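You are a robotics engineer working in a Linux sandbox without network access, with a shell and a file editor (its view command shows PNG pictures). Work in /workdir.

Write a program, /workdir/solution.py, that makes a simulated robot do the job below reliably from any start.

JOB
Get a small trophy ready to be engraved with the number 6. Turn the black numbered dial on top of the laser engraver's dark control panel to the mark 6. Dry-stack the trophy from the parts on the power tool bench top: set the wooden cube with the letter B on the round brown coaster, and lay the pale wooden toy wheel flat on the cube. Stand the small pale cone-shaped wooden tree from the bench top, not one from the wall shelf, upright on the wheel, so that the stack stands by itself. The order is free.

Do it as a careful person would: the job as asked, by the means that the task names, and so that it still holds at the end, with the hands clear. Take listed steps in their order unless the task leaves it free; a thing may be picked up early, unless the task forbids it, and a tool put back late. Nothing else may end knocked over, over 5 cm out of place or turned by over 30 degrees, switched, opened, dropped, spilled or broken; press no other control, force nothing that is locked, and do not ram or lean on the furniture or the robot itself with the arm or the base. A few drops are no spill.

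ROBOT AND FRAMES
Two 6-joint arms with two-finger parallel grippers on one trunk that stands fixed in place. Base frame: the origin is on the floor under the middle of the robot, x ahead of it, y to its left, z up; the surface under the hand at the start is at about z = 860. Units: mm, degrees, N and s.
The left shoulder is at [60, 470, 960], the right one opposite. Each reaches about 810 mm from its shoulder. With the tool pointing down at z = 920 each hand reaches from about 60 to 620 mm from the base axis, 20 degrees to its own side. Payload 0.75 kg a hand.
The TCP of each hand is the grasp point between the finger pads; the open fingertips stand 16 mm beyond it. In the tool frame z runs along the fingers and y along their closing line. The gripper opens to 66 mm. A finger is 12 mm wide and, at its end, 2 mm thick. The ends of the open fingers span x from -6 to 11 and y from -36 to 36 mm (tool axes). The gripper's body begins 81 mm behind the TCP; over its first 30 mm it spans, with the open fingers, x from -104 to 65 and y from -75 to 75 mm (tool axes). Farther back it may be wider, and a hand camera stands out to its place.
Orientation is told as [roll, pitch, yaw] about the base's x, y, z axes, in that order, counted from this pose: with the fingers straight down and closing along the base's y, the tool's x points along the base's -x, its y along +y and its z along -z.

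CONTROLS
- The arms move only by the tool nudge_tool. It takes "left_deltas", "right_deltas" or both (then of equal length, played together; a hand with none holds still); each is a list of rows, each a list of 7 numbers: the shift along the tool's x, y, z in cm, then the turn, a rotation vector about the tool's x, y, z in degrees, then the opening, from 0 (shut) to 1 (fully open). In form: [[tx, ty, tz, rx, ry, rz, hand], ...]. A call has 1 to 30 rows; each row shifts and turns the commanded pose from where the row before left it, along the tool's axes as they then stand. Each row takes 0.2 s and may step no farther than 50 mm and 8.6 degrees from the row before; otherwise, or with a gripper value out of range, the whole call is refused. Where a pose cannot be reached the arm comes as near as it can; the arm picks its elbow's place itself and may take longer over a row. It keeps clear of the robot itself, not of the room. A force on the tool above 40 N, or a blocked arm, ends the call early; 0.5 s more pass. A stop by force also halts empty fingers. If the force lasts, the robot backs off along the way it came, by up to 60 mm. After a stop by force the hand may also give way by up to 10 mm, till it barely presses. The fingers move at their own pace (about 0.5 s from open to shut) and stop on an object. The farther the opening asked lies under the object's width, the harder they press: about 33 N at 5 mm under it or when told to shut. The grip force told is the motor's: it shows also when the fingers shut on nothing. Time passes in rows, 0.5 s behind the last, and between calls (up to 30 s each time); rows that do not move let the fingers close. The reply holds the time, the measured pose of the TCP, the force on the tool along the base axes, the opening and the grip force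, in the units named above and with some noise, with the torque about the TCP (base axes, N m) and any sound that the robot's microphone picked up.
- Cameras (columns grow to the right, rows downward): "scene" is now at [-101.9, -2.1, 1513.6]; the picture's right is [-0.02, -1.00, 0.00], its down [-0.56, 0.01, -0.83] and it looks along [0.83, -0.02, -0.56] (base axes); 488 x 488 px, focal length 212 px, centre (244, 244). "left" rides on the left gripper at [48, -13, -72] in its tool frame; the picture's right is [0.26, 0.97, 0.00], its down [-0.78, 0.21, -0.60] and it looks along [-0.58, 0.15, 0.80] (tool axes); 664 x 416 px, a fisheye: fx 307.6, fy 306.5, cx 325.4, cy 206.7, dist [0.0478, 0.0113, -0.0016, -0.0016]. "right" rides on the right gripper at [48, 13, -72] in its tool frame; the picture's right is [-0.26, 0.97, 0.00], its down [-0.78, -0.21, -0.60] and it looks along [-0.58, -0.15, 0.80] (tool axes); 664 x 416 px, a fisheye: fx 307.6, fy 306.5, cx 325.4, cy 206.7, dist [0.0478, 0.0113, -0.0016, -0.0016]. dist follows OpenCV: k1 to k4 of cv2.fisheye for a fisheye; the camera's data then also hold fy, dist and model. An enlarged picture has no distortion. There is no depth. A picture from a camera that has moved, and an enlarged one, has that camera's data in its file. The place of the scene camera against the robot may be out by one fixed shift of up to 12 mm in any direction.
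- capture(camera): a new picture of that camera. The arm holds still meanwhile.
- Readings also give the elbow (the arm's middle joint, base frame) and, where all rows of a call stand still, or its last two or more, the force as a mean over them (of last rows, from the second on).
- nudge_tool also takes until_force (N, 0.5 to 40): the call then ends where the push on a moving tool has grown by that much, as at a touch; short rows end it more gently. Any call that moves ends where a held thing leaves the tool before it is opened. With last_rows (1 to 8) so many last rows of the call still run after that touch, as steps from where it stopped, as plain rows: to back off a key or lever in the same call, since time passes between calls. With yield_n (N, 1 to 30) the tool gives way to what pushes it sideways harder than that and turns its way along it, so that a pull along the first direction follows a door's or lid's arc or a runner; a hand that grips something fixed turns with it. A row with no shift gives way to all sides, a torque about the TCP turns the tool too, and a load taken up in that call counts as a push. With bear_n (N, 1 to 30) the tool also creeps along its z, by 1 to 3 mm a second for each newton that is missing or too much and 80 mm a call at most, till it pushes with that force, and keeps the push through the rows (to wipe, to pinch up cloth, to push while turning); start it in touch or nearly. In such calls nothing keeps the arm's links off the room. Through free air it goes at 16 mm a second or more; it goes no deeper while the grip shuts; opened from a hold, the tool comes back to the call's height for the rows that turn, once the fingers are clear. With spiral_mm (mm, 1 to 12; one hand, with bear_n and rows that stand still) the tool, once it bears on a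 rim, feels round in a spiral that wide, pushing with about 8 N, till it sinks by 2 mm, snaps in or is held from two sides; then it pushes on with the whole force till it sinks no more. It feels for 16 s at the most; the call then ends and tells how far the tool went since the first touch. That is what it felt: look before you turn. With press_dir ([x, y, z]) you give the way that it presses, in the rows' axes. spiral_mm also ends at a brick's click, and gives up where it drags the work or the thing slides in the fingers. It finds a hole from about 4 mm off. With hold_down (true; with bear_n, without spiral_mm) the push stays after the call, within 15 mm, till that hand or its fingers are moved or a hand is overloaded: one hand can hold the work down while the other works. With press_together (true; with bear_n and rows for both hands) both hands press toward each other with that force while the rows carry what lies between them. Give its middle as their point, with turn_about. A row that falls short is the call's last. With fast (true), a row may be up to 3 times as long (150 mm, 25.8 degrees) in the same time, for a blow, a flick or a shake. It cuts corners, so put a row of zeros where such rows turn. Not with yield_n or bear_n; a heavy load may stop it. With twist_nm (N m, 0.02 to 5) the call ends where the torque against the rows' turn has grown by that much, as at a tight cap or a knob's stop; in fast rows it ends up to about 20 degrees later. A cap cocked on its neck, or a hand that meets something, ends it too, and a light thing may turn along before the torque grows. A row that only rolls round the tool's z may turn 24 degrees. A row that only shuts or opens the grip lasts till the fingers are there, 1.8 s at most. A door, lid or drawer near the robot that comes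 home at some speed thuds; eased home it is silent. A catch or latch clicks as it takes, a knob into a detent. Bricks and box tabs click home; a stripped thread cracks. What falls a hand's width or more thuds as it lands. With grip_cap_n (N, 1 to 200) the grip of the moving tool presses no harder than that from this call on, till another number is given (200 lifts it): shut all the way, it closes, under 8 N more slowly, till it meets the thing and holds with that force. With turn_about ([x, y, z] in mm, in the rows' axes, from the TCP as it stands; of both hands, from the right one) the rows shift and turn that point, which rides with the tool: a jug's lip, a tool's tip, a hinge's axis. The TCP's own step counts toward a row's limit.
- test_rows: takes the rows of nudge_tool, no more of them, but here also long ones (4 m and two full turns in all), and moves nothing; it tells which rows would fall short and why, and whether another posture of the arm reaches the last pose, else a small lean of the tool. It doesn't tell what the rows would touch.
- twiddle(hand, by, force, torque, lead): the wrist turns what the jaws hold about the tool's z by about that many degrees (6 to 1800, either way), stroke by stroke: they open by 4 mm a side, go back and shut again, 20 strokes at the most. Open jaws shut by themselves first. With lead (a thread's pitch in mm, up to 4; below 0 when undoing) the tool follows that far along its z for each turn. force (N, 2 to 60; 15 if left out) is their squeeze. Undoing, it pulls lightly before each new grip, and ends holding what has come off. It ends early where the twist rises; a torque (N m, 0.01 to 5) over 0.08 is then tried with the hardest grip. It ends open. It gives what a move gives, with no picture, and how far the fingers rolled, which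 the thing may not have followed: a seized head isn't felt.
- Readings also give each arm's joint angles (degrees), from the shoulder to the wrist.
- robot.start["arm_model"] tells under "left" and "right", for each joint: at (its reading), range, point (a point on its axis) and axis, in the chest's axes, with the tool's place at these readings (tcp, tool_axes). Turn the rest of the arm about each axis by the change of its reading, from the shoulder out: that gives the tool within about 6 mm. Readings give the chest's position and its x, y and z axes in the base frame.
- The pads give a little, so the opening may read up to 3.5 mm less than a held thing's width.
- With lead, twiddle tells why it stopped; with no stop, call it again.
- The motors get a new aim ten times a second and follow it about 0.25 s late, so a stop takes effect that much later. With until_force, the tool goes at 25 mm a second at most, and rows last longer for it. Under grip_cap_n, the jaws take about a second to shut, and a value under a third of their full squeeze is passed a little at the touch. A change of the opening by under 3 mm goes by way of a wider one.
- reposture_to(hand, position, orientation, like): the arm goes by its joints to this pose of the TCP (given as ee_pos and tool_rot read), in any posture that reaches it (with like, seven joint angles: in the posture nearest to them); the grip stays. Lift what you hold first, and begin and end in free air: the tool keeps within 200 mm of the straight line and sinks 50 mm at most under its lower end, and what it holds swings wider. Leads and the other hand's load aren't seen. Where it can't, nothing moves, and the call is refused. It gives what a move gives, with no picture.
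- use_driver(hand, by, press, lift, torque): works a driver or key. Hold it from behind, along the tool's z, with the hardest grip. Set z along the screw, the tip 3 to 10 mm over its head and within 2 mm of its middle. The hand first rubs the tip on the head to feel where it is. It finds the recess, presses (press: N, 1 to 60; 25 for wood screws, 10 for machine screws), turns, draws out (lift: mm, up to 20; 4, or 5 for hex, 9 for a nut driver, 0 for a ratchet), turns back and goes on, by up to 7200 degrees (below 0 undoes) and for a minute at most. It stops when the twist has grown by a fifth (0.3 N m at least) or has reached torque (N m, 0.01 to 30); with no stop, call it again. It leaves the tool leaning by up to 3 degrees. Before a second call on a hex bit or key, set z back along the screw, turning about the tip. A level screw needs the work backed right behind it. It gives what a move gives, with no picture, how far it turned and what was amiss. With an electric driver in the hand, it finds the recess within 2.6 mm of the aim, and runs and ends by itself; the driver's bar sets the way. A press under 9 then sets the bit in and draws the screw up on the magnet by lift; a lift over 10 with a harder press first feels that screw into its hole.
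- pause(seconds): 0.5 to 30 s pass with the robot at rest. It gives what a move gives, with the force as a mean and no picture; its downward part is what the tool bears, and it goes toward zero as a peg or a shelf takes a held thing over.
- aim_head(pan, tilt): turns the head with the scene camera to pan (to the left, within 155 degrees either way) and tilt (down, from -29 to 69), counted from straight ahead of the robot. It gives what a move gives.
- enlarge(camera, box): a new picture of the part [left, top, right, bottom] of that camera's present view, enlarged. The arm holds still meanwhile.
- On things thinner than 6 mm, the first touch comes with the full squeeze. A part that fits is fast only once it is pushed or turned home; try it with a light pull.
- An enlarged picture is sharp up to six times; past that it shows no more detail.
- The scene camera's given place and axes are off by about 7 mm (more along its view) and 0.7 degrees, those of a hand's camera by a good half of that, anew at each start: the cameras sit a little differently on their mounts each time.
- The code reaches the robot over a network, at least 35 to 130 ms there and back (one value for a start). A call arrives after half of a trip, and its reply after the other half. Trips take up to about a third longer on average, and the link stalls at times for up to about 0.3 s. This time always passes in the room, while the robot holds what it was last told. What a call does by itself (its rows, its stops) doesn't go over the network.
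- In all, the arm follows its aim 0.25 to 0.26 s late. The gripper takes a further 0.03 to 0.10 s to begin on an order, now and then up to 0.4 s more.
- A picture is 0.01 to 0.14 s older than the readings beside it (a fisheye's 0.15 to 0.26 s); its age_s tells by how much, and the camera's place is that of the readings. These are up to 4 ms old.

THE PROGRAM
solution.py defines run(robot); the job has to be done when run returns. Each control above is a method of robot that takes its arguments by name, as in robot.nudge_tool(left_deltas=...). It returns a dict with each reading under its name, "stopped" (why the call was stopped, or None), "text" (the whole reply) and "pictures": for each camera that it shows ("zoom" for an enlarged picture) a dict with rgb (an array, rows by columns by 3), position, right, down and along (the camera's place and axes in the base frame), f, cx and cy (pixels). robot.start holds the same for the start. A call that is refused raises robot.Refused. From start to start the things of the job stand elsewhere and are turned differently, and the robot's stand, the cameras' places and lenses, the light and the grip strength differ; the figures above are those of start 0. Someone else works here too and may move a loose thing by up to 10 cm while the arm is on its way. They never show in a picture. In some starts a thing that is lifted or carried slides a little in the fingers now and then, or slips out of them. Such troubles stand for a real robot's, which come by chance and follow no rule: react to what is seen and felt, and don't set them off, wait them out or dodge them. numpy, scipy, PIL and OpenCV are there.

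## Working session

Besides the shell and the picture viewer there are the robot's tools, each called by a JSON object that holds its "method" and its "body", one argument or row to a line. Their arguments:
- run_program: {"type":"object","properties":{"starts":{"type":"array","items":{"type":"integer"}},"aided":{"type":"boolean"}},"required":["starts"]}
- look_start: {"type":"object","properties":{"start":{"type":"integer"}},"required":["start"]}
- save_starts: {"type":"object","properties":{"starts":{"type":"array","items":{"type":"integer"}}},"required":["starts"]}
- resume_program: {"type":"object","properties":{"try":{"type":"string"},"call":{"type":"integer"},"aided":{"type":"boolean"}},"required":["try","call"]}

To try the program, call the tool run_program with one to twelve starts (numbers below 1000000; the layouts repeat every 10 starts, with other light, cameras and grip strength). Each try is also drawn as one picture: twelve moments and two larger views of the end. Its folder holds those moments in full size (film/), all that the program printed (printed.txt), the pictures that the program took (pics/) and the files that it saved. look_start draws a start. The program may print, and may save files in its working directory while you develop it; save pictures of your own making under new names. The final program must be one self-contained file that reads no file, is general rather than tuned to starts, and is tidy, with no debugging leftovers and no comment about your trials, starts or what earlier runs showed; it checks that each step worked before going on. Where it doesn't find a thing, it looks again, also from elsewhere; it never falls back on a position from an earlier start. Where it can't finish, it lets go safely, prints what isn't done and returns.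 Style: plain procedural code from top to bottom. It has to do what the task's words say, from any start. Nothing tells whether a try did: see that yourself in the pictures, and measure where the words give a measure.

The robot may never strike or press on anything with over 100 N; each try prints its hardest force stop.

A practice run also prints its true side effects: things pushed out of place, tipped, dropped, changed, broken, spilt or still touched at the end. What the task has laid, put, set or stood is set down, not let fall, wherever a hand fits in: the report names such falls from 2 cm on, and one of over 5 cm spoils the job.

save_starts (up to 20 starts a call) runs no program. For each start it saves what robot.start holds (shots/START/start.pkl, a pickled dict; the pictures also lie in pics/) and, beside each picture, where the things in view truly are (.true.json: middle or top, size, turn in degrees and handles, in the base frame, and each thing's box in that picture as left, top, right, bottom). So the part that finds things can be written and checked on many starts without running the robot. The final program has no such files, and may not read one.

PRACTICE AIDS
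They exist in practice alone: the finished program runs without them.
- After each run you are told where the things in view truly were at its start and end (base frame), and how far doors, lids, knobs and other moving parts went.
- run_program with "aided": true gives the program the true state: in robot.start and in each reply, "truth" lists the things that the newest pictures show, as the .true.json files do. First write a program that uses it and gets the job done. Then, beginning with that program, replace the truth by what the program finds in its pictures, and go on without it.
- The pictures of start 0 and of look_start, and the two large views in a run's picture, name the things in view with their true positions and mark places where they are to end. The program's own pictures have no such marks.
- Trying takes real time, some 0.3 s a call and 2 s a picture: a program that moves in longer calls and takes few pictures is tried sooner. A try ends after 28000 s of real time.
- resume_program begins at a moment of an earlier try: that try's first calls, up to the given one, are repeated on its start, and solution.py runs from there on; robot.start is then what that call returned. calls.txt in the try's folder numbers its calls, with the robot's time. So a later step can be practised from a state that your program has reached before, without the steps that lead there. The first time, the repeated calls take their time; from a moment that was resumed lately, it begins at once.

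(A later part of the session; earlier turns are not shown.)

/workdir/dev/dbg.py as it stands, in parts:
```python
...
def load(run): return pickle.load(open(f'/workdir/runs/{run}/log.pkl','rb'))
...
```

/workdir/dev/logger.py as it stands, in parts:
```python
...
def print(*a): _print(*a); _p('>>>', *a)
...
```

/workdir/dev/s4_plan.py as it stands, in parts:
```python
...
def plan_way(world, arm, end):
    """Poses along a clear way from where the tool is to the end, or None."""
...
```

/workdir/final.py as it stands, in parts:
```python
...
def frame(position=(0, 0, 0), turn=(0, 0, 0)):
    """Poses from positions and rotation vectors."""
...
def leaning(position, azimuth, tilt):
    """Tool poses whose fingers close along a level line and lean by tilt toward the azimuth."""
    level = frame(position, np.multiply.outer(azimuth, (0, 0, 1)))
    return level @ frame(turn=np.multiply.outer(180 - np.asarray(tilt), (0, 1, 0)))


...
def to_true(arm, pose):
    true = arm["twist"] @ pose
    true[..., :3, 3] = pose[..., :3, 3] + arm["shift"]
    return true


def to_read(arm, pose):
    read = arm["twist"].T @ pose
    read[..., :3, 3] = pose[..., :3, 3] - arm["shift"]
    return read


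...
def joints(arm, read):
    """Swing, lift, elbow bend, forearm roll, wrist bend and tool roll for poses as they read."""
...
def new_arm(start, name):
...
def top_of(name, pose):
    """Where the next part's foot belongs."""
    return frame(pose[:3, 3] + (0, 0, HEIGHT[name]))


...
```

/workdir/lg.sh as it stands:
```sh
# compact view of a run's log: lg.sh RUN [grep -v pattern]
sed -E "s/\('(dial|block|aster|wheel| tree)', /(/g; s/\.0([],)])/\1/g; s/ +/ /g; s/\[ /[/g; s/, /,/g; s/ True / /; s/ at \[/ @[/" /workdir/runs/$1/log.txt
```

```bash
cd /workdir && ls runs | tail -8; ls runs/015_start55; cat runs/015_start55/printed.txt | uniq -c | head -50; sh lg.sh 015_start55 | grep -n -E "PLAN|SURVEY|>>>|DROP|False" | cut -c1-210 | head -120
```

```text
013_start52
013_start54
014_start36
014_start52
015_start50
015_start51
015_start55
015_start58
calls.txt
film
film.png
log.txt
pics
printed.txt
solution.py
views.pkl
      1 The cube is not where it was seen.
      2 The left arm has no clear way.
      1 The left arm was stopped: stopped in row 8 (left hand): the force on the tool passed its limit at 40 N (the readings are from after the stop); the commanded pose is now the measured one
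      3 The wheel is not where it was seen.
      1 The right arm has no clear way.
      4 The wheel is not where it was seen.
      1 The left arm was stopped: stopped in row 10 (left hand): the force on the tool passed its limit at 40 N (the readings are from after the stop); the commanded pose is now the measured one
      2 The wheel is not where it was seen.
      1 The left arm was stopped: stopped in row 11 (left hand): the force on the tool passed its limit at 40 N (the readings are from after the stop); the commanded pose is now the measured one
      7 The wheel is not where it was seen.
      1 The left arm was stopped: stopped in row 10 (left hand): the force on the tool passed its limit at 40 N (the readings are from after the stop); the commanded pose is now the measured one
      3 The wheel is not where it was seen.
      1 Not done: stack the wheel, stack the tree.
      1 calls 533 real 3194
17:[13 3s] SURVEY [] 3.05 1 (90) ([373,42,880],0) ([587,-51,867],0) ([400,-50,867],0) ([430,-170,911],0)
18:[13 3s] PLAN cube right direct from [365.9 51.4 860. ] [0. 0. 1.]
27:[18 33s] >>> The cube is not where it was seen.
46:[32 47s] SURVEY [] 3.05 1 (90) ([441,44,880],0) ([587,-51,867],0) ([400,-50,867],0) ([430,-170,911],0)
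47:[32 47s] PLAN cube right direct from [433.6 53.2 860. ] [0. 0. 1.]
69:[46 100s] DROP cube 31 [566.1 -16. 920.1] [-0.3 -0.6 0.7]
90:[64 118s] SURVEY [] 2.95 1 (90) ([517,3,880],90) ([587,-51,867],0) ([400,-50,867],0) ([430,-170,911],0)
91:[64 118s] PLAN cube left direct from [527.6 5.8 880. ] [-0.9 0.4 -0. ]
92:[64 118s] >>> The left arm has no clear way.
93:[64 118s] >>> The left arm has no clear way.
111:[76 140s] SURVEY [] 3.05 1 (90) ([517,3,880],90) ([587,-51,867],0) ([400,-50,867],0) ([430,-170,911],0)
112:[76 140s] PLAN cube left direct from [527.6 5.7 880. ] [-0.9 0.4 -0. ]
155:[107 213s] SURVEY [] 3.05 2 (90) ([590,-50,894],0) ([587,-51,867],0) ([400,-50,867],0) ([430,-170,911],0)
156:[107 213s] PLAN wheel right direct from [392.7 -39.5 860. ] [0. 0. 1.]
177:[119 256s] DROP wheel 41 [543.1 -34. 944.6] [0. 0. 1.]
200:[138 272s] SURVEY [] 3.05 2 (90) ([590,-50,894],0) ([587,-51,867],0) ([560,-32,898],90) ([430,-170,911],0)
201:[138 272s] PLAN wheel left direct from [550.4 -12.7 883.7] [-0.1 -0.5 0.9]
202:[139 302s] >>> The left arm was stopped: stopped in row 8 (left hand): the force on the tool passed its limit at 40 N (the readings are from after the stop); the commanded pose is now the measured one
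203:[140 302s] go l 53 False [475.8 4.3 1071.8] [-61. 42.] miss [45.4 100.6 16.5] F7 [26. 81.]
209:[143 312s] >>> The wheel is not where it was seen.
230:[159 327s] SURVEY [] 3.05 2 (90) ([590,-50,894],0) ([587,-51,867],0) ([560,-32,898],90) ([430,-170,911],0)
231:[159 327s] PLAN wheel left direct from [550.5 -12.7 883.6] [-0.1 -0.5 0.9]
240:[164 364s] >>> The wheel is not where it was seen.
261:[180 378s] SURVEY [] 3.05 2 (90) ([590,-50,894],0) ([587,-51,867],0) ([560,-32,898],90) ([430,-170,911],0)
262:[180 378s] PLAN wheel left direct from [550.5 -12.7 883.7] [-0.1 -0.5 0.9]
271:[185 417s] >>> The wheel is not where it was seen.
292:[201 432s] SURVEY [] 3.05 2 (90) ([590,-50,894],0) ([587,-51,867],0) ([560,-32,898],90) ([430,-170,911],0)
293:[201 432s] PLAN wheel right (array([404.,-43.,860.]),array([0.,0.,1.])) from [550.5 -12.7 883.7] [-0.1 -0.5 0.9]
294:[201 432s] >>> The right arm has no clear way.
300:[204 465s] >>> The wheel is not where it was seen.
321:[220 480s] SURVEY [] 3.05 2 (90) ([590,-50,894],0) ([587,-51,867],0) ([560,-32,898],90) ([430,-170,911],0)
322:[220 480s] PLAN wheel left direct from [550.5 -12.7 883.6] [-0.1 -0.5 0.9]
331:[225 521s] >>> The wheel is not where it was seen.
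352:[241 537s] SURVEY [] 3.05 2 (90) ([590,-50,894],0) ([587,-51,867],0) ([560,-32,898],90) ([430,-170,911],0)
353:[241 537s] PLAN wheel left direct from [550.5 -12.7 883.7] [-0.1 -0.5 0.9]
362:[246 577s] >>> The wheel is not where it was seen.
377:[260 592s] SURVEY [] 3.05 2 (90) ([590,-50,894],0) ([587,-51,867],0) ([560,-32,898],90) ([430,-170,911],0)
378:[260 592s] PLAN wheel left direct from [551.1 -12.6 883.6] [-0.1 -0.4 0.9]
387:[265 623s] >>> The wheel is not where it was seen.
388:[266 626s] >>> The left arm was stopped: stopped in row 10 (left hand): the force on the tool passed its limit at 40 N (the readings are from after the stop); the commanded pose is now the measured one
389:[267 627s] go l 8 False [464.4 51.7 962.1] [-54. 57.] miss [-7. -12.6 -13.2] F6 [35. 85.]
409:[282 640s] SURVEY [] 3.05 2 (90) ([590,-50,894],0) ([587,-51,867],0) ([560,-32,898],90) ([430,-170,911],0)
410:[282 640s] PLAN wheel left direct from [550.5 -12.7 883.6] [-0.1 -0.5 0.9]
419:[287 680s] >>> The wheel is not where it was seen.
440:[303 695s] SURVEY [] 3.05 2 (90) ([590,-50,894],0) ([587,-51,867],0) ([560,-32,898],90) ([430,-170,911],0)
441:[303 695s] PLAN wheel left direct from [550.5 -12.7 883.6] [-0.1 -0.5 0.9]
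450:[308 733s] >>> The wheel is not where it was seen.
451:[309 737s] >>> The left arm was stopped: stopped in row 11 (left hand): the force on the tool passed its limit at 40 N (the readings are from after the stop); the commanded pose is now the measured one
452:[310 738s] go l 8 False [461.5 48.8 963. ] [-53. 56.] miss [-7.4 -8. -11.7] F3 [35. 85.]
472:[325 750s] SURVEY [] 3.05 2 (90) ([590,-50,894],0) ([587,-51,867],0) ([560,-32,898],90) ([430,-170,911],0)
473:[325 750s] PLAN wheel left direct from [550.4 -12.7 883.7] [-0.1 -0.5 0.9]
482:[329 791s] >>> The wheel is not where it was seen.
503:[345 806s] SURVEY [] 3.05 2 (90) ([590,-50,894],0) ([587,-51,867],0) ([560,-32,898],90) ([430,-170,911],0)
504:[345 806s] PLAN wheel left direct from [550.4 -12.7 883.6] [-0.1 -0.5 0.9]
513:[350 846s] >>> The wheel is not where it was seen.
534:[366 861s] SURVEY [] 3.05 2 (90) ([590,-50,894],0) ([587,-51,867],0) ([560,-32,898],90) ([430,-170,911],0)
535:[366 861s] PLAN wheel left direct from [550.5 -12.7 883.7] [-0.1 -0.5 0.9]
544:[371 904s] >>> The wheel is not where it was seen.
565:[387 920s] SURVEY [] 3.05 2 (90) ([590,-50,894],0) ([587,-51,867],0) ([560,-32,898],90) ([430,-170,911],0)
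566:[387 920s] PLAN wheel left direct from [550.5 -12.7 883.7] [-0.1 -0.5 0.9]
575:[391 963s] >>> The wheel is not where it was seen.
596:[407 978s] SURVEY [] 3.05 2 (90) ([590,-50,894],0) ([587,-51,867],0) ([560,-32,898],90) ([430,-170,911],0)
597:[407 978s] PLAN wheel left direct from [550.5 -12.7 883.7] [-0.1 -0.5 0.9]
606:[412 1024s] >>> The wheel is not where it was seen.
627:[428 1039s] SURVEY [] 3.05 2 (90) ([590,-50,894],0) ([587,-51,867],0) ([560,-32,898],90) ([430,-170,911],0)
628:[428 1039s] PLAN wheel left direct from [550.4 -12.7 883.7] [-0.1 -0.5 0.9]
637:[433 1082s] >>> The wheel is not where it was seen.
658:[449 1096s] SURVEY [] 3.05 2 (90) ([590,-50,894],0) ([587,-51,867],0) ([560,-32,898],90) ([430,-170,911],0)
659:[449 1096s] PLAN wheel left direct from [550.4 -12.7 883.7] [-0.1 -0.5 0.9]
668:[454 1141s] >>> The wheel is not where it was seen.
669:[455 1145s] >>> The left arm was stopped: stopped in row 10 (left hand): the force on the tool passed its limit at 40 N (the readings are from after the stop); the commanded pose is now the measured one
670:[456 1146s] go l 8 False [462.3 49.3 964.6] [-53. 56.] miss [-5.2 -8.7 -11.5] F2 [35. 84.]
690:[471 1156s] SURVEY [] 3.05 2 (90) ([590,-50,894],0) ([587,-51,867],0) ([560,-32,898],90) ([430,-170,911],0)
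691:[471 1156s] PLAN wheel left direct from [550.4 -12.7 883.8] [-0.1 -0.5 0.9]
700:[475 1198s] >>> The wheel is not where it was seen.
721:[491 1213s] SURVEY [] 3.05 2 (90) ([590,-50,894],0) ([587,-51,867],0) ([560,-32,898],90) ([430,-170,911],0)
722:[491 1213s] PLAN wheel left direct from [550.5 -12.7 883.6] [-0.1 -0.5 0.9]
731:[496 1258s] >>> The wheel is not where it was seen.
752:[512 1274s] SURVEY [] 3.05 2 (90) ([590,-50,894],0) ([587,-51,867],0) ([560,-32,898],90) ([430,-170,911],0)
753:[512 1274s] PLAN wheel left direct from [550.5 -12.7 883.6] [-0.1 -0.5 0.9]
762:[517 1316s] >>> The wheel is not where it was seen.
783:[533 1330s] SURVEY [] 3.05 2 (90) ([590,-50,894],0) ([587,-51,867],0) ([560,-32,898],90) ([430,-170,911],0)
784:[533 1330s] >>> Not done: stack the wheel,stack the tree.
```

```bash
cd /workdir && sh lg.sh 015_start55 | sed -n '177,209p;378,392p' | cut -c1-220; sed -n '139,143p;262,268p' runs/015_start55/calls.txt | cut -c1-400
```

```text
[119 256s] DROP wheel 41 [543.1 -34. 944.6] [0. 0. 1.]
[121 258s] grip 66 65.6 [539.7 -35.8 967.8] F [-3.3,-3.1,-1.6]
[123 260s] grip 66.0 65.6 [539.9 -35.9 968. ] F [-5.9,-4.9,-4.1]
[124 264s] go r 13 [539.9 -35.9 1068. ] [38. 35.] miss [0. -0.3 1.5] F31 [55. 15.]
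[125 271s] go r 27 [287.7 -449.7 1160.3] [3. 3.] miss [2.1 -1. 0. ] F12 [-8. 79.]
[131 272s] fit head coaster 0.49 [-12.1 0.7 11.7] [0. 0. 0.] @[583.9 -41. 871.7]
[131 272s] fit head coaster 0.47 [-4.3 0.4 0. ] [0. 0. 0.] @[579.5 -40.6 860. ]
[132 272s] fit head panel 0.37 [0. -0.2 0. ] [0. 0. -0.1] @[600.8 187.8 1050. ]
[133 272s] fit head wheel 0.16 [-19.8 -3.2 0. ] [0. 0. 0.] @[562.3 -42.6 914. ]
[134 272s] fit head cube 0.38 [2.9 1.1 0. ] [0. 0. -29.1] @[582.4 -39.5 874. ]
[134 272s] fit head cube 0.46 [-0.1 0. 0. ] [0. 0. 0.2] @[582.3 -39.5 874. ]
[135 272s] fit head tree 0.44 [0.2 0.2 0. ] [0. 0. 0.] @[423.3 -158.7 860. ]
[135 272s] fit head tree 0.44 [0. 0. 0.] [0. 0. 0.] @[423.3 -158.7 860. ]
[135 272s] fit head tree 0.54 [1.2 -0.2 0. ] [-0.3 -1.9 0.3] @[424.4 -159. 860. ]
[136 272s] fit head wheel 0.16 [0.7 -0.1 0. ] [0. 0. 0.] @[573.3 -20. 860. ]
[136 272s] fit head wheel 0.15 [0.2 0.1 0. ] [0. 0. 0.] @[558.2 -19.4 874. ]
[136 272s] fit head wheel 0.21 [2.6 1.7 0.2] [8.4 -10.7 -2.5] @[560.8 -17.8 874.2]
[137 272s] fit head wheel 0.16 [0.2 -0.5 0. ] [0. 0. 0.] @[437.7 -328.6 860. ]
[137 272s] fit head wheel 0.16 [-0. 0. 0.] [0. 0. 0.] @[437.6 -328.6 860. ]
[137 272s] fit head wheel 0.20 [2.7 -1. 0. ] [-3.7 -4.6 1.2] @[440.3 -329.6 860. ]
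[138 272s] fit head wheel 0.24 [0.2 0. 0. ] [0.6 -0. -1.6] @[568.1 -15.1 867.1]
[138 272s] fit head wheel 0.24 [-0.5 -0.5 0. ] [0.1 -0. -0.1] @[552.7 -14.8 881. ]
[138 272s] fit head wheel 0.44 [0.1 2. 0.4] [-3. 8. -0.] @[552.8 -12.8 881.4]
[138 272s] SURVEY [] 3.05 2 (90) ([590,-50,894],0) ([587,-51,867],0) ([560,-32,898],90) ([430,-170,911],0)
[138 272s] PLAN wheel left direct from [550.4 -12.7 883.7] [-0.1 -0.5 0.9]
[139 302s] >>> The left arm was stopped: stopped in row 8 (left hand): the force on the tool passed its limit at 40 N (the readings are from after the stop); the commanded pose is now the measured one
[140 302s] go l 53 False [475.8 4.3 1071.8] [-61. 42.] miss [45.4 100.6 16.5] F7 [26. 81.]
[142 312s] go l 34 [511.2 11. 945.1] [-61. 42.] miss [9.1 7.5 24.7] F21 [47. 53.]
[143 312s] arm [-10.3 9.2 1.7] [-1.5 -0.3 0.3]
[143 312s] look L w 66.0 (90) ([590,-50,894],0) ([587,-51,867],0) ([560,-32,898],90) ([430,-170,911],0)
[143 312s] fit hand wheel 0.14 [4.7 18.7 0. ] [-0.3 -0. 0.6] @[555.1 6.1 883.7]
[143 312s] fit hand wheel 0.17 [0. -0.8 -0.3] [-0.1 -2.2 0.2] @[555.1 5.3 883.4]
[143 312s] >>> The wheel is not where it was seen.
[260 592s] PLAN wheel left direct from [551.1 -12.6 883.6] [-0.1 -0.4 0.9]
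[262 618s] go l 32 [472.8 -2.2 990. ] [-54. 30.] miss [-2.3 -1.6 -0.5] F29 [54. 32.]
[263 618s] arm [-10.8 8.6 0.3] [-1.4 -0.6 0.5]
[263 618s] look L w 66.0 (90) ([590,-50,894],0) ([587,-51,867],0) ([560,-32,898],90) ([430,-170,911],0)
[264 623s] go l 12 [502.9 19.4 931.1] [-54. 58.] miss [1.1 -0.2 -1.1] F19 [45. 73.]
[265 623s] arm [-11.1 8.5 0.8] [-1.6 0.1 0. ]
[265 623s] look L w 66.0 (90) ([590,-50,894],0) ([587,-51,867],0) ([560,-32,898],90) ([430,-170,911],0)
[265 623s] fit hand wheel 0.23 [11.2 20.9 -1. ] [1.4 4. 8.1] @[562.3 8.3 882.6]
[265 623s] fit hand wheel 0.27 [1.7 -0.8 -0.6] [1.3 0.1 2.9] @[564. 7.5 882. ]
[265 623s] >>> The wheel is not where it was seen.
[266 626s] >>> The left arm was stopped: stopped in row 10 (left hand): the force on the tool passed its limit at 40 N (the readings are from after the stop); the commanded pose is now the measured one
[267 627s] go l 8 False [464.4 51.7 962.1] [-54. 57.] miss [-7. -12.6 -13.2] F6 [35. 85.]
[269 639s] go l 41 [289.4 479. 1158.6] [0. -1.] miss [-0.3 2.3 1.2] F13 [-8. 80.]
[275 640s] fit head coaster 0.49 [-12.2 0.8 11.9] [0. 0. 0.] @[583.7 -40.9 871.9]
[275 640s] fit head coaster 0.47 [-4.2 0.4 0. ] [0. 0. 0.] @[579.5 -40.6 860. ]
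139 301.5 s nudge_tool
140 302.3 s reposture_to
141 310.1 s nudge_tool
142 312.0 s nudge_tool
143 312.1 s capture
262 617.6 s nudge_tool
263 617.7 s capture
264 622.9 s nudge_tool
265 623.0 s capture
266 626.5 s nudge_tool
267 627.3 s reposture_to
268 635.3 s nudge_tool
```

View /workdir/runs/015_start55/film.png

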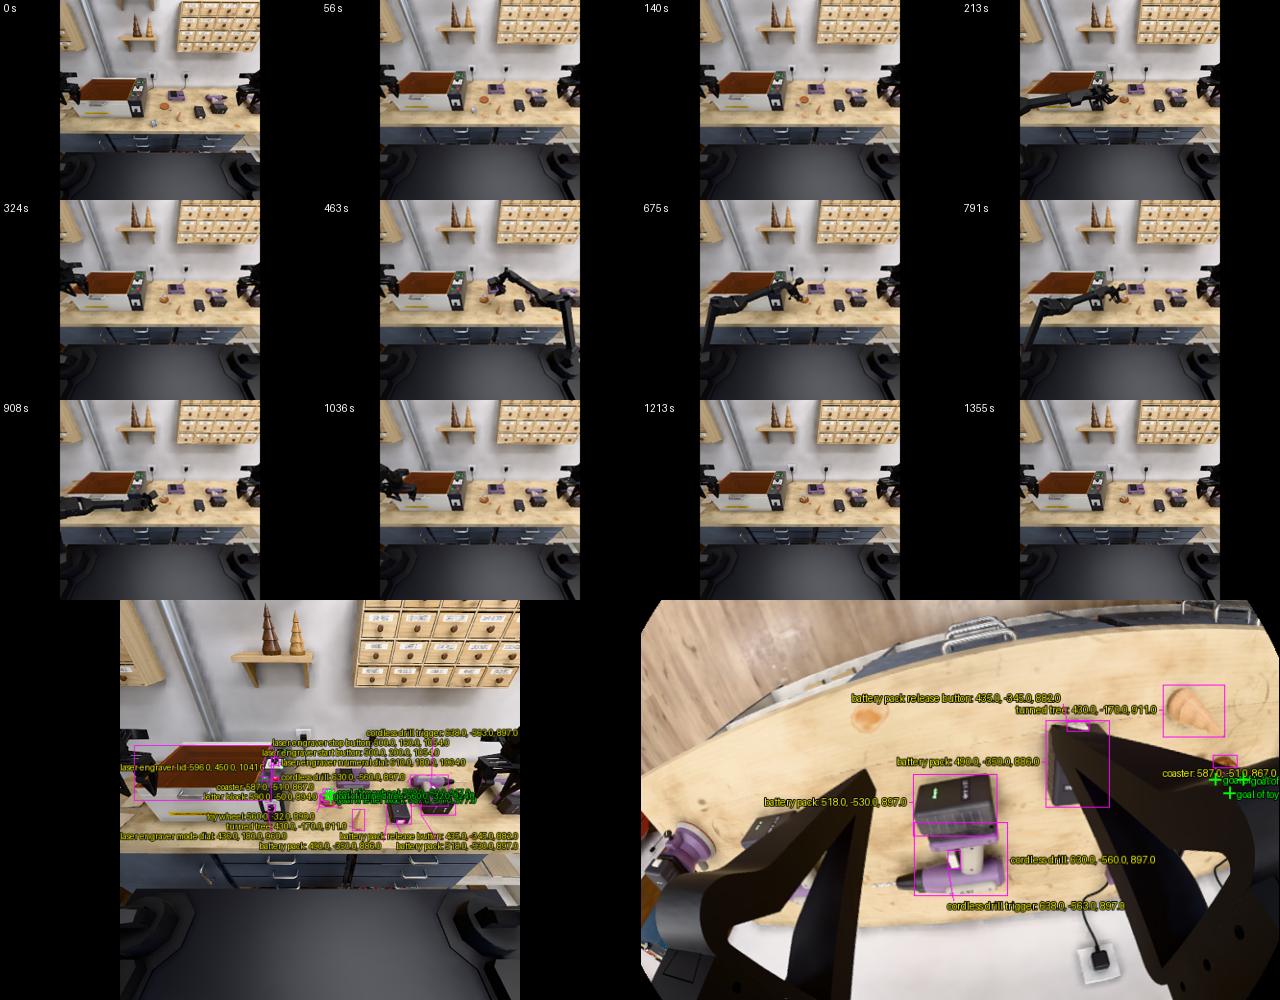

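```bash
cd /workdir && sh lg.sh 015_start55 | sed -n '90,140p' | grep -v "fit head" | cut -c1-220; sed -n '90,108p;134,141p' runs/015_start55/calls.txt | cut -c1-200; ls runs/015_start55/film
```

```text
[64 118s] SURVEY [] 2.95 1 (90) ([517,3,880],90) ([587,-51,867],0) ([400,-50,867],0) ([430,-170,911],0)
[64 118s] PLAN cube left direct from [527.6 5.8 880. ] [-0.9 0.4 -0. ]
[64 118s] >>> The left arm has no clear way.
[64 118s] >>> The left arm has no clear way.
[65 139s] go l 4 [300.5 470.5 1157.8] [-0. -0.] miss [0.1 0.2 -0.2] F14 [-8. 80.]
[76 140s] SURVEY [] 3.05 1 (90) ([517,3,880],90) ([587,-51,867],0) ([400,-50,867],0) ([430,-170,911],0)
[76 140s] PLAN cube left direct from [527.6 5.7 880. ] [-0.9 0.4 -0. ]
[77 163s] go l 27 [390.4 4.5 980.9] [-21. 22.] miss [-1.2 -0.2 -0.7] F23 [44. 50.]
[78 163s] arm [-10.7 6.7 -2.2] [-1.1 -1. 0.5]
[78 163s] look L w 66.0 (90) ([517,3,880],90) ([587,-51,867],0) ([400,-50,867],0) ([430,-170,911],0)
[79 168s] go l 10 [464.2 29.9 935.5] [-21. 42.] miss [0. -1.1 -1. ] F22 [44. 64.]
[80 168s] arm [-10.6 7.4 -0.6] [-1.4 -0.4 0.2]
[80 168s] look L w 66.0 (90) ([517,3,880],90) ([587,-51,867],0) ([400,-50,867],0) ([430,-170,911],0)
[80 168s] fit hand cube 0.60 [0.4 0.1 -0.4] [-0. -0. 0.] @[528. 5.8 879.6]
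[81 172s] go l 7 [487.1 21.4 908.4] [-21. 42.] miss [-1.1 0.3 -0. ] F18 [50. 60.]
[82 172s] arm [-10.6 7.7 -0.6] [-1.5 -0.8 0.2]
[82 172s] look L w 66.0 (90) ([517,3,880],90) ([587,-51,867],0) ([400,-50,867],0) ([430,-170,911],0)
[82 172s] fit hand cube 0.68 [-0. -0.2 -0.1] [-0.2 -0. 0. ] @[528. 5.6 879.5]
[83 175s] go l 5 [502.1 15.6 890.4] [-21. 42.] miss [-0.6 0.4 0.7] F21 [54. 55.]
[85 178s] grip 0 38.8 [502.3 15.9 892.7] F [1.4,-0.6,0.6]
[86 180s] go l 5 [502.3 15.9 912.7] [-21. 42.] miss [0. -0.3 -3.4] F9 [53. 53.]
[87 180s] arm [-10.4 8. -0. ] [-1.4 -0.4 0.2]
[87 180s] look L w 38.8 (90) ([517,3,898],90) ([587,-51,867],0) ([400,-50,867],0) ([430,-170,911],0)
[87 180s] fit hand cube 0.73 [0.3 0.4 1.3] [0.5 -1.2 -0.1] @[528.2 6.2 897.6]
[87 180s] fit hand cube 0.74 [0.1 0. 1.2] [-0.2 -1.1 -0.1] @[528. 5.8 897.5]
[87 180s] fit hand cube 0.74 [-0.1 -0.4 -0.1] [-0.6 0.1 0. ] @[528.1 5.9 897.5]
[89 195s] go l 49 [568.7 -34.5 921.5] [150. -49.] miss [0.4 0.3 0.6] F33 [71. 21.]
[90 195s] arm [-11.1 8.9 -1.1] [-0.9 -0.5 0.1]
[90 195s] look L w 38.8 (90) ([587,-50,910],3) ([587,-51,867],0) ([400,-50,867],0) ([430,-170,911],0)
[90 195s] fit hand cube 0.73 [-0.6 -0.4 -4.8] [1. -1.6 -0.1] @[578.7 -39.5 888.7]
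[90 195s] fit hand cube 0.74 [-0.5 -0. -4.5] [0.4 -1.6 0.2] @[578.8 -39.1 888.9]
[90 195s] fit hand cube 0.74 [0.1 0.3 0.2] [-0.5 0. 0.3] @[578.8 -39.2 888.9]
[90 195s] fit hand coaster 0.63 [0.4 -0.1 -1.1] [0. 0. 0.] @[580.1 -40.7 858.9]
[91 198s] go l 2 [568.7 -34.3 911.6] [150. -51.] miss [0.7 0.3 0.2] F35 [69. 26.]
[92 201s] go l 7 T [568.7 -34.3 899.6] [150. -51.] miss [0.5 0.4 3.6] F6 [69. 28.]
90 195.0 s capture
91 198.0 s nudge_tool
92 200.6 s nudge_tool
93 201.4 s nudge_tool
94 203.6 s nudge_tool
95 206.4 s nudge_tool
96 210.4 s nudge_tool
97 211.6 s nudge_tool
98 212.6 s aim_head
99 212.7 s capture
100 212.8 s enlarge
101 212.9 s enlarge
102 213.0 s enlarge
103 214.2 s enlarge
104 220.6 s enlarge
105 221.1 s enlarge
106 223.1 s enlarge
107 224.5 s enlarge
108 231.8 s nudge_tool
134 282.4 s enlarge
135 284.5 s enlarge
136 286.3 s enlarge
137 287.0 s enlarge
138 297.2 s enlarge
139 301.5 s nudge_tool
140 302.3 s reposture_to
141 310.1 s nudge_tool
00_0s.png
01_56s.png
02_140s.png
03_213s.png
04_324s.png
05_463s.png
06_675s.png
07_791s.png
08_908s.png
09_1036s.png
10_1213s.png
11_1355s.png
```

```bash
cd /workdir && sh lg.sh 015_start55 | sed -n '126,157p' | grep -v "fit head" | cut -c1-220
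```

```text
[86 180s] go l 5 [502.3 15.9 912.7] [-21. 42.] miss [0. -0.3 -3.4] F9 [53. 53.]
[87 180s] arm [-10.4 8. -0. ] [-1.4 -0.4 0.2]
[87 180s] look L w 38.8 (90) ([517,3,898],90) ([587,-51,867],0) ([400,-50,867],0) ([430,-170,911],0)
[87 180s] fit hand cube 0.73 [0.3 0.4 1.3] [0.5 -1.2 -0.1] @[528.2 6.2 897.6]
[87 180s] fit hand cube 0.74 [0.1 0. 1.2] [-0.2 -1.1 -0.1] @[528. 5.8 897.5]
[87 180s] fit hand cube 0.74 [-0.1 -0.4 -0.1] [-0.6 0.1 0. ] @[528.1 5.9 897.5]
[89 195s] go l 49 [568.7 -34.5 921.5] [150. -49.] miss [0.4 0.3 0.6] F33 [71. 21.]
[90 195s] arm [-11.1 8.9 -1.1] [-0.9 -0.5 0.1]
[90 195s] look L w 38.8 (90) ([587,-50,910],3) ([587,-51,867],0) ([400,-50,867],0) ([430,-170,911],0)
[90 195s] fit hand cube 0.73 [-0.6 -0.4 -4.8] [1. -1.6 -0.1] @[578.7 -39.5 888.7]
[90 195s] fit hand cube 0.74 [-0.5 -0. -4.5] [0.4 -1.6 0.2] @[578.8 -39.1 888.9]
[90 195s] fit hand cube 0.74 [0.1 0.3 0.2] [-0.5 0. 0.3] @[578.8 -39.2 888.9]
[90 195s] fit hand coaster 0.63 [0.4 -0.1 -1.1] [0. 0. 0.] @[580.1 -40.7 858.9]
[91 198s] go l 2 [568.7 -34.3 911.6] [150. -51.] miss [0.7 0.3 0.2] F35 [69. 26.]
[92 201s] go l 7 T [568.7 -34.3 899.6] [150. -51.] miss [0.5 0.4 3.6] F6 [69. 28.]
[94 204s] grip 66.0 66.0 [570.2 -32.5 903.3] F [-6.5,9.1,0]
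[95 206s] go l 8 [529.2 -9.9 940.8] [150. -51.] miss [0.7 0.7 1.2] F27 [54. 50.]
[97 212s] go l 56 [289.4 479.4 1156.7] [0. 0.] miss [126.4 -437.6 -88.2] F14 [20. 86.]
[107 213s] SURVEY [] 3.05 2 (90) ([590,-50,894],0) ([587,-51,867],0) ([400,-50,867],0) ([430,-170,911],0)
[107 213s] PLAN wheel right direct from [392.7 -39.5 860. ] [0. 0. 1.]
[108 232s] go r 23 [345.9 -66.5 970.2] [30. 16.] miss [-1. -0.7 2. ] F16 [29. 73.]
```

View /workdir/runs/015_start55/film/03_213s.png

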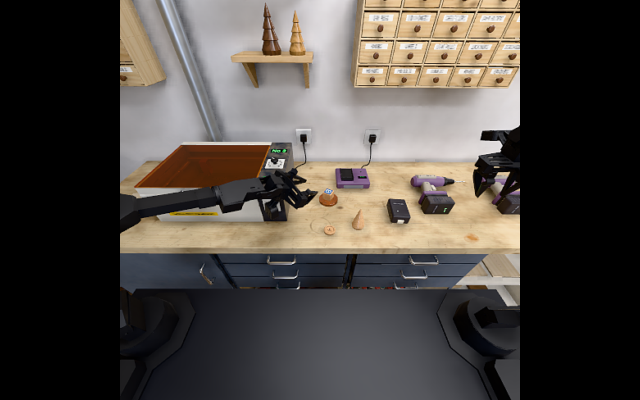

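```bash
cd /workdir && grep -rhiE "short|reach" runs/*/printed.txt | cut -c1-600 | sort | uniq -c | sort -rn | head -12; cat dev/t6.py dev/fake.py; cat dev/t10.py
```

```text
      1 {'stopped': None, 'text': 'left hand would fall short: row 1 (row 1: the arm is stretched; short by 9.0 mm and 0.0 degrees; no clear posture reaches the last pose from here; it does with the tool turned by [-30.0, 0.0, 0.0] degrees about the base axes)', 'left hand would fall short': 'row 1 (row 1: the arm is stretched; short by 9.0 mm and 0.0 degrees; no clear posture reaches the last pose from here; it does with the tool turned by [-30.0, 0.0, 0.0] degrees about the base axes)', 'truth': [{'name': 'laser engraver numeral dial', 'centre': [560.0, 130.0, 1064.0], 'handles': [[560.0, 130.0, 106
exec(open('fake.py').read()); exec(open('s4_plan.py').read()); exec(open('s5_job.py').read()); import time,sys
W=pickle.load(open('worlds.pkl','rb'))
def desc(arm,p): return f"{arm['name'][0]} az{lean_of(p)[0]:.0f} t{lean_of(p)[1]:.0f}"
for s in map(int,sys.argv[1:]):
    w,st=W[s]; arms=[new_arm(st,h) for h in('left','right')]; t=time.time()
    arm,pick,stroke=plan_stroke(w,arms,-90); print(s,'dial',desc(arm,pick),stroke,plan_way(w,arm,backed(pick,60)) is not None,'%.1fs'%(time.time()-t))
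    for below,name in zip(STACK,STACK[1:]):
        top=top_of(below,w['poses'][below])
        for k in range(3):
            t=time.time(); arm,pick,g=plan_move(w,arms,name,top); t1=time.time()-t
            if arm is None: print('  ',name,'NONE'); break
            ok=plan_way(w,arm,lookout(w,arm,pick)) is not None; r0=stand_risk(w,arm,name,pick[None])[0]
            start=w['poses'].pop(name); a=dict(arm,part=name,held=np.linalg.inv(pick)@start,read=lifted(pick,16),width=44)
            goal=best_goal(w,a,turned(top,top[:3,3],np.arange(0,360,5))) if g is top else g
            place=goal@np.linalg.inv(a['held']); way=plan_way(w,a,lifted(place,HOVER)); w['poses'][name]=goal
            print('  ',name,desc(arm,pick),'%.1f'%r0,'->',desc(arm,place),'%.1f'%stand_risk(w,a,name,place[None])[0],'' if g is top else g[:3,3].round(0),ok,'%.1fs %.1fs'%(t1,time.time()-t),None if way is None else ' '.join('%d'%h for h in (way@a['held'])[::2,2,3]-860))
            if g is top: break
# a stand-in robot that serves enlargements from logged pictures
for f in ['s0_head.py','s1_vision.py','s2_arm.py','s3_survey.py','dbg.py']: exec(open('/workdir/dev/'+f).read())
class Fake:
    def __init__(s,run):
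        s.L=load(run); s.start=s.L[0]; s.scene=s.L[1]['pictures']['scene']; s.Z=[as_view(s.scene)]+[as_view(e['pictures']['zoom']) for e in s.L if e['tag'].startswith('zoom')]; s.n=0
    def aim_head(s,**k): pass
    def capture(s,camera): return {'pictures':{'scene':s.scene}}
    def enlarge(s,camera,box):
        s.n+=1; p=dict(s.scene); k=488/(box[2]-box[0]); p.update(f=p['f']*k,cx=(p['cx']-box[0])*k,cy=(p['cy']-box[1])*k); p.pop('fy',None)
        v=as_view(p); R=rays(v,pixel_grid((488,488)))*500+v['pose'][:3,3]; im=np.zeros((488,488,3),np.uint8)
        for z in sorted(s.Z,key=lambda z:z['focal'][0]):
            u=project(z,R); ok=(u>1).all(-1)&(u<486).all(-1); im[ok]=sample(z['rgb'],u)[ok]
        p['rgb']=im; return {'pictures':{'zoom':p}}
exec(open('fake.py').read()); exec(open('s4_plan.py').read()); exec(open('s5_job.py').read()); import time,sys,copy
W=pickle.load(open('worlds.pkl','rb')); rng=np.random.default_rng(int(sys.argv[1]))
def desc(arm,p): return f"{arm['name'][0]}{lean_of(p)[0]:.0f}/{lean_of(p)[1]:.0f}"
cases=[('cube',0),('cube',90),('cube',-90),('tree',104),('tree',104),('wheel',90),('wheel',0),('cube',180),('tree',0)]
for it in range(int(sys.argv[2])):
    s=list(W)[rng.integers(len(W))]; w0,st=W[s]; w=dict(w0,poses=dict(w0['poses'])); arms=[new_arm(st,h) for h in('left','right')]; name,tilt=cases[it%len(cases)]
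    for below,n in zip(STACK,STACK[1:STACK.index(name)]): w['poses'][n]=top_of(below,w['poses'][below])
    old=w['poses'].pop(name); top=top_of(STACK[STACK.index(name)-1],w['poses'][STACK[STACK.index(name)-1]])
    while True:
        xy=old[:2,3]+(top-old)[:2,3]*rng.uniform(0,1)+rng.normal(size=2)*45
        P=shifted(turned(on_bench(name,frame(turn=(0,tilt,0))),np.zeros(3),rng.uniform(0,360)),(*xy,0))
        pts=place_points(P,skin(name))+(0,0,1)
        if clearance(w,pts[None],np.zeros(len(pts)),None)[0]>0.5 and map_value(w['ground'],'edge',pts).min()>0: break
    w['poses'][name]=P; out=[]; t=time.time()
    for k in range(4):
        arm,pick,g=plan_move(w,arms,name,top)
        if arm is None: out.append('NONE'); break
        lo=lookout(w,arm,pick); ok=plan_way(w,arm,lo) is not None and plan_way(w,dict(arm,read=lo),backed(pick,60)) is not None; r0=stand_risk(w,arm,name,pick[None])[0]
        start=w['poses'].pop(name); a=dict(arm,part=name,held=np.linalg.inv(pick)@start,read=lifted(pick,16),width=44)
        goal=best_goal(w,a,turned(top,top[:3,3],np.arange(0,360,5))) if g is top else g
        place=goal@np.linalg.inv(a['held']); way=plan_way(w,a,lifted(place,HOVER)); w['poses'][name]=goal
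        out.append('%s(%.1f)>%s(%.1f)%s %s'%(desc(arm,pick),r0,desc(arm,place),stand_risk(w,a,name,place[None])[0],'' if ok else ' NOWAY1','NOWAY2' if way is None else 'n%d h%d'%(len(way),(way@a['held'])[:,2,3].max()-860)))
        if g is top: break
    print(s,name,tilt,xy.round(0),'%.0f'%heading(P[:3,2]),' | '.join(out),'%.0fs'%(time.time()-t),flush=True)
```

```bash
cd /workdir
cat > dev/t12.py <<'E'
exec(open('fake.py').read()); exec(open('s4_plan.py').read()); exec(open('s5_job.py').read())
W=pickle.load(open('worlds.pkl','rb')); print(list(W))
w,st=W[15]; arm=new_arm(st,'left'); arm['shift']=np.array([-11.1,8.9,-1.1]); arm['twist']=frame(turn=(-.9,-.5,.1))
w['poses']['cube']=top_of('coaster',w['poses']['coaster'])
arm['read']=to_read(arm,leaning((529.9,-9.2,942),150,-51))
way=plan_way(w,arm,to_true(arm,arm['home']))
for p,j in zip(way,joints(arm,to_read(arm,way))): print(p[:3,3].round(0),j.round(0))
E
cd dev && python3 t12.py
cat > /workdir/solution.py <<'E'
def run(robot):
    for rows in ([[0,0,0,0,-8,0,1]]*8, [[0,0,4.5,0,0,0,1]]*3+[[-4,0,0,0,0,0,1]]*4+[[0,0,4.5,0,0,0,1]]*12, [[0,0,-1,0,0,0,1]], [[0,0,0,0,0,8,1]]*30):
        r = robot.nudge_tool(right_deltas=rows)
        print({k: v for k, v in r.items() if k not in ('pictures', 'text') and not k.startswith('left') and 'chest' not in k})
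        print(r['text'][:500]); print()
E
```

```text
[0, 2, 7, 11, 12, 13, 14, 15, 16, 17, 18, 19]
[512.  -6. 947.] [-52.  50.  56.  39.  29. 134.]
[494.  -2. 951.] [-53.  47.  63.  48.  28. 125.]
[476.   1. 956.] [-55.  44.  68.  58.  28. 117.]
[458.   5. 960.] [-57.  41.  73.  67.  28. 108.]
[440.   9. 965.] [-59.  39.  78.  75.  30. 101.]
[422.  12. 969.] [-61.  36.  82.  82.  32.  95.]
[404.  16. 974.] [-64.  34.  86.  87.  34.  91.]
[386.  19. 978.] [-66.  33.  89.  92.  37.  87.]
[368.  23. 983.] [-68.  31.  92.  95.  40.  85.]
[350.  26. 987.] [-71.  29.  95.  98.  43.  83.]
[332.  30. 992.] [-73.  28.  98. 100.  47.  82.]
[314.  33. 996.] [-76.  27. 101. 101.  50.  81.]
[ 326.   46. 1005.] [-74.  24. 102. 102.  48.  84.]
[ 337.   59. 1013.] [-71.  22. 104. 103.  45.  87.]
[ 349.   73. 1022.] [-69.  19. 105. 103.  42.  90.]
[ 360.   86. 1030.] [-66.  17. 106. 103.  39.  94.]
[ 372.   99. 1039.] [-63.  15. 107. 103.  36.  98.]
[ 383.  112. 1048.] [-60.  13. 107. 103.  33. 102.]
[ 395.  125. 1056.] [-57.  11. 107. 102.  30. 107.]
[ 407.  138. 1065.] [-54.   9. 107. 100.  26. 112.]
[ 418.  151. 1073.] [-51.   8. 106.  98.  23. 118.]
[ 430.  164. 1082.] [-47.   7. 105.  94.  19. 126.]
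[ 441.  177. 1090.] [-44.   6. 104.  87.  16. 136.]
[ 453.  190. 1099.] [-41.   5. 103.  77.  13. 149.]
[ 464.  203. 1107.] [-37.   5. 101.  62.  11. 168.]
[ 476.  216. 1116.] [ -34.    5.   99.   41.   10. -168.]
[ 487.  229. 1124.] [ -31.    5.   97.   20.   10. -143.]
[ 499.  242. 1133.] [ -28.    5.   95.    3.   12. -124.]
[ 510.  255. 1141.] [ -25.    6.   92.   -9.   15. -109.]
[ 522.  268. 1150.] [-22.   7.  89. -16.  18. -99.]
[ 533.  281. 1158.] [-19.   8.  86. -20.  21. -92.]
[ 545.  294. 1167.] [-17.   9.  83. -24.  25. -86.]
[ 556.  307. 1175.] [-14.  11.  79. -26.  28. -82.]
[ 568.  320. 1184.] [-12.  13.  75. -27.  32. -78.]
[ 580.  333. 1192.] [-10.  15.  71. -28.  35. -75.]
[ 591.  346. 1201.] [ -8.  17.  66. -29.  39. -72.]
[ 603.  359. 1209.] [ -6.  19.  61. -29.  42. -70.]
[ 587.  368. 1213.] [ -4.  17.  62. -29.  45. -66.]
[ 571.  376. 1217.] [ -3.  14.  64. -29.  48. -62.]
[ 556.  385. 1221.] [ -2.  12.  65. -29.  51. -58.]
[ 540.  393. 1226.] [ -1.  10.  66. -29.  54. -54.]
[ 525.  402. 1230.] [  0.   8.  67. -29.  57. -50.]
[ 509.  410. 1234.] [  2.   6.  68. -29.  60. -47.]
[ 493.  419. 1238.] [  3.   4.  68. -28.  63. -43.]
[ 478.  427. 1242.] [  5.   2.  68. -28.  66. -39.]
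[ 462.  436. 1246.] [  6.   0.  69. -28.  69. -35.]
[ 447.  445. 1250.] [  8.  -2.  69. -27.  72. -32.]
[ 431.  453. 1254.] [  9.  -3.  69. -27.  75. -28.]
[ 415.  462. 1258.] [ 11.  -5.  69. -27.  78. -24.]
[ 400.  470. 1262.] [ 13.  -7.  68. -26.  81. -19.]
[ 384.  479. 1266.] [ 15.  -8.  68. -26.  84. -15.]
[ 369.  487. 1271.] [ 17.  -9.  68. -26.  87. -11.]
[ 353.  496. 1275.] [ 20. -11.  67. -26.  90.  -6.]
[ 337.  505. 1279.] [ 23. -12.  67. -26.  93.  -1.]
[ 322.  513. 1283.] [ 26. -13.  66. -26.  96.   4.]
[ 306.  522. 1287.] [ 29. -14.  65. -27.  99.  10.]
[ 291.  530. 1291.] [ 33. -15.  64. -28. 102.  16.]
[ 275.  539. 1295.] [ 38. -16.  64. -29. 105.  22.]
[ 259.  547. 1299.] [ 44. -17.  63. -30. 108.  29.]
[ 262.  541. 1285.] [ 37. -17.  65. -24. 107.  26.]
[ 265.  534. 1271.] [ 31. -17.  67. -19. 106.  22.]
[ 268.  527. 1256.] [ 25. -17.  69. -15. 106.  19.]
[ 271.  520. 1242.] [ 20. -16.  70. -11. 106.  16.]
[ 274.  513. 1228.] [ 15. -15.  72.  -8. 107.  13.]
[ 277.  507. 1214.] [ 11. -14.  74.  -5. 107.  10.]
[ 281.  500. 1199.] [  8. -13.  75.  -3. 107.   7.]
[ 284.  493. 1185.] [  5. -12.  77.  -2. 108.   5.]
[ 287.  486. 1171.] [  2. -10.  78.  -1. 108.   2.]
[ 290.  480. 1157.] [  0.  -8.  80.   0. 109.   0.]
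```

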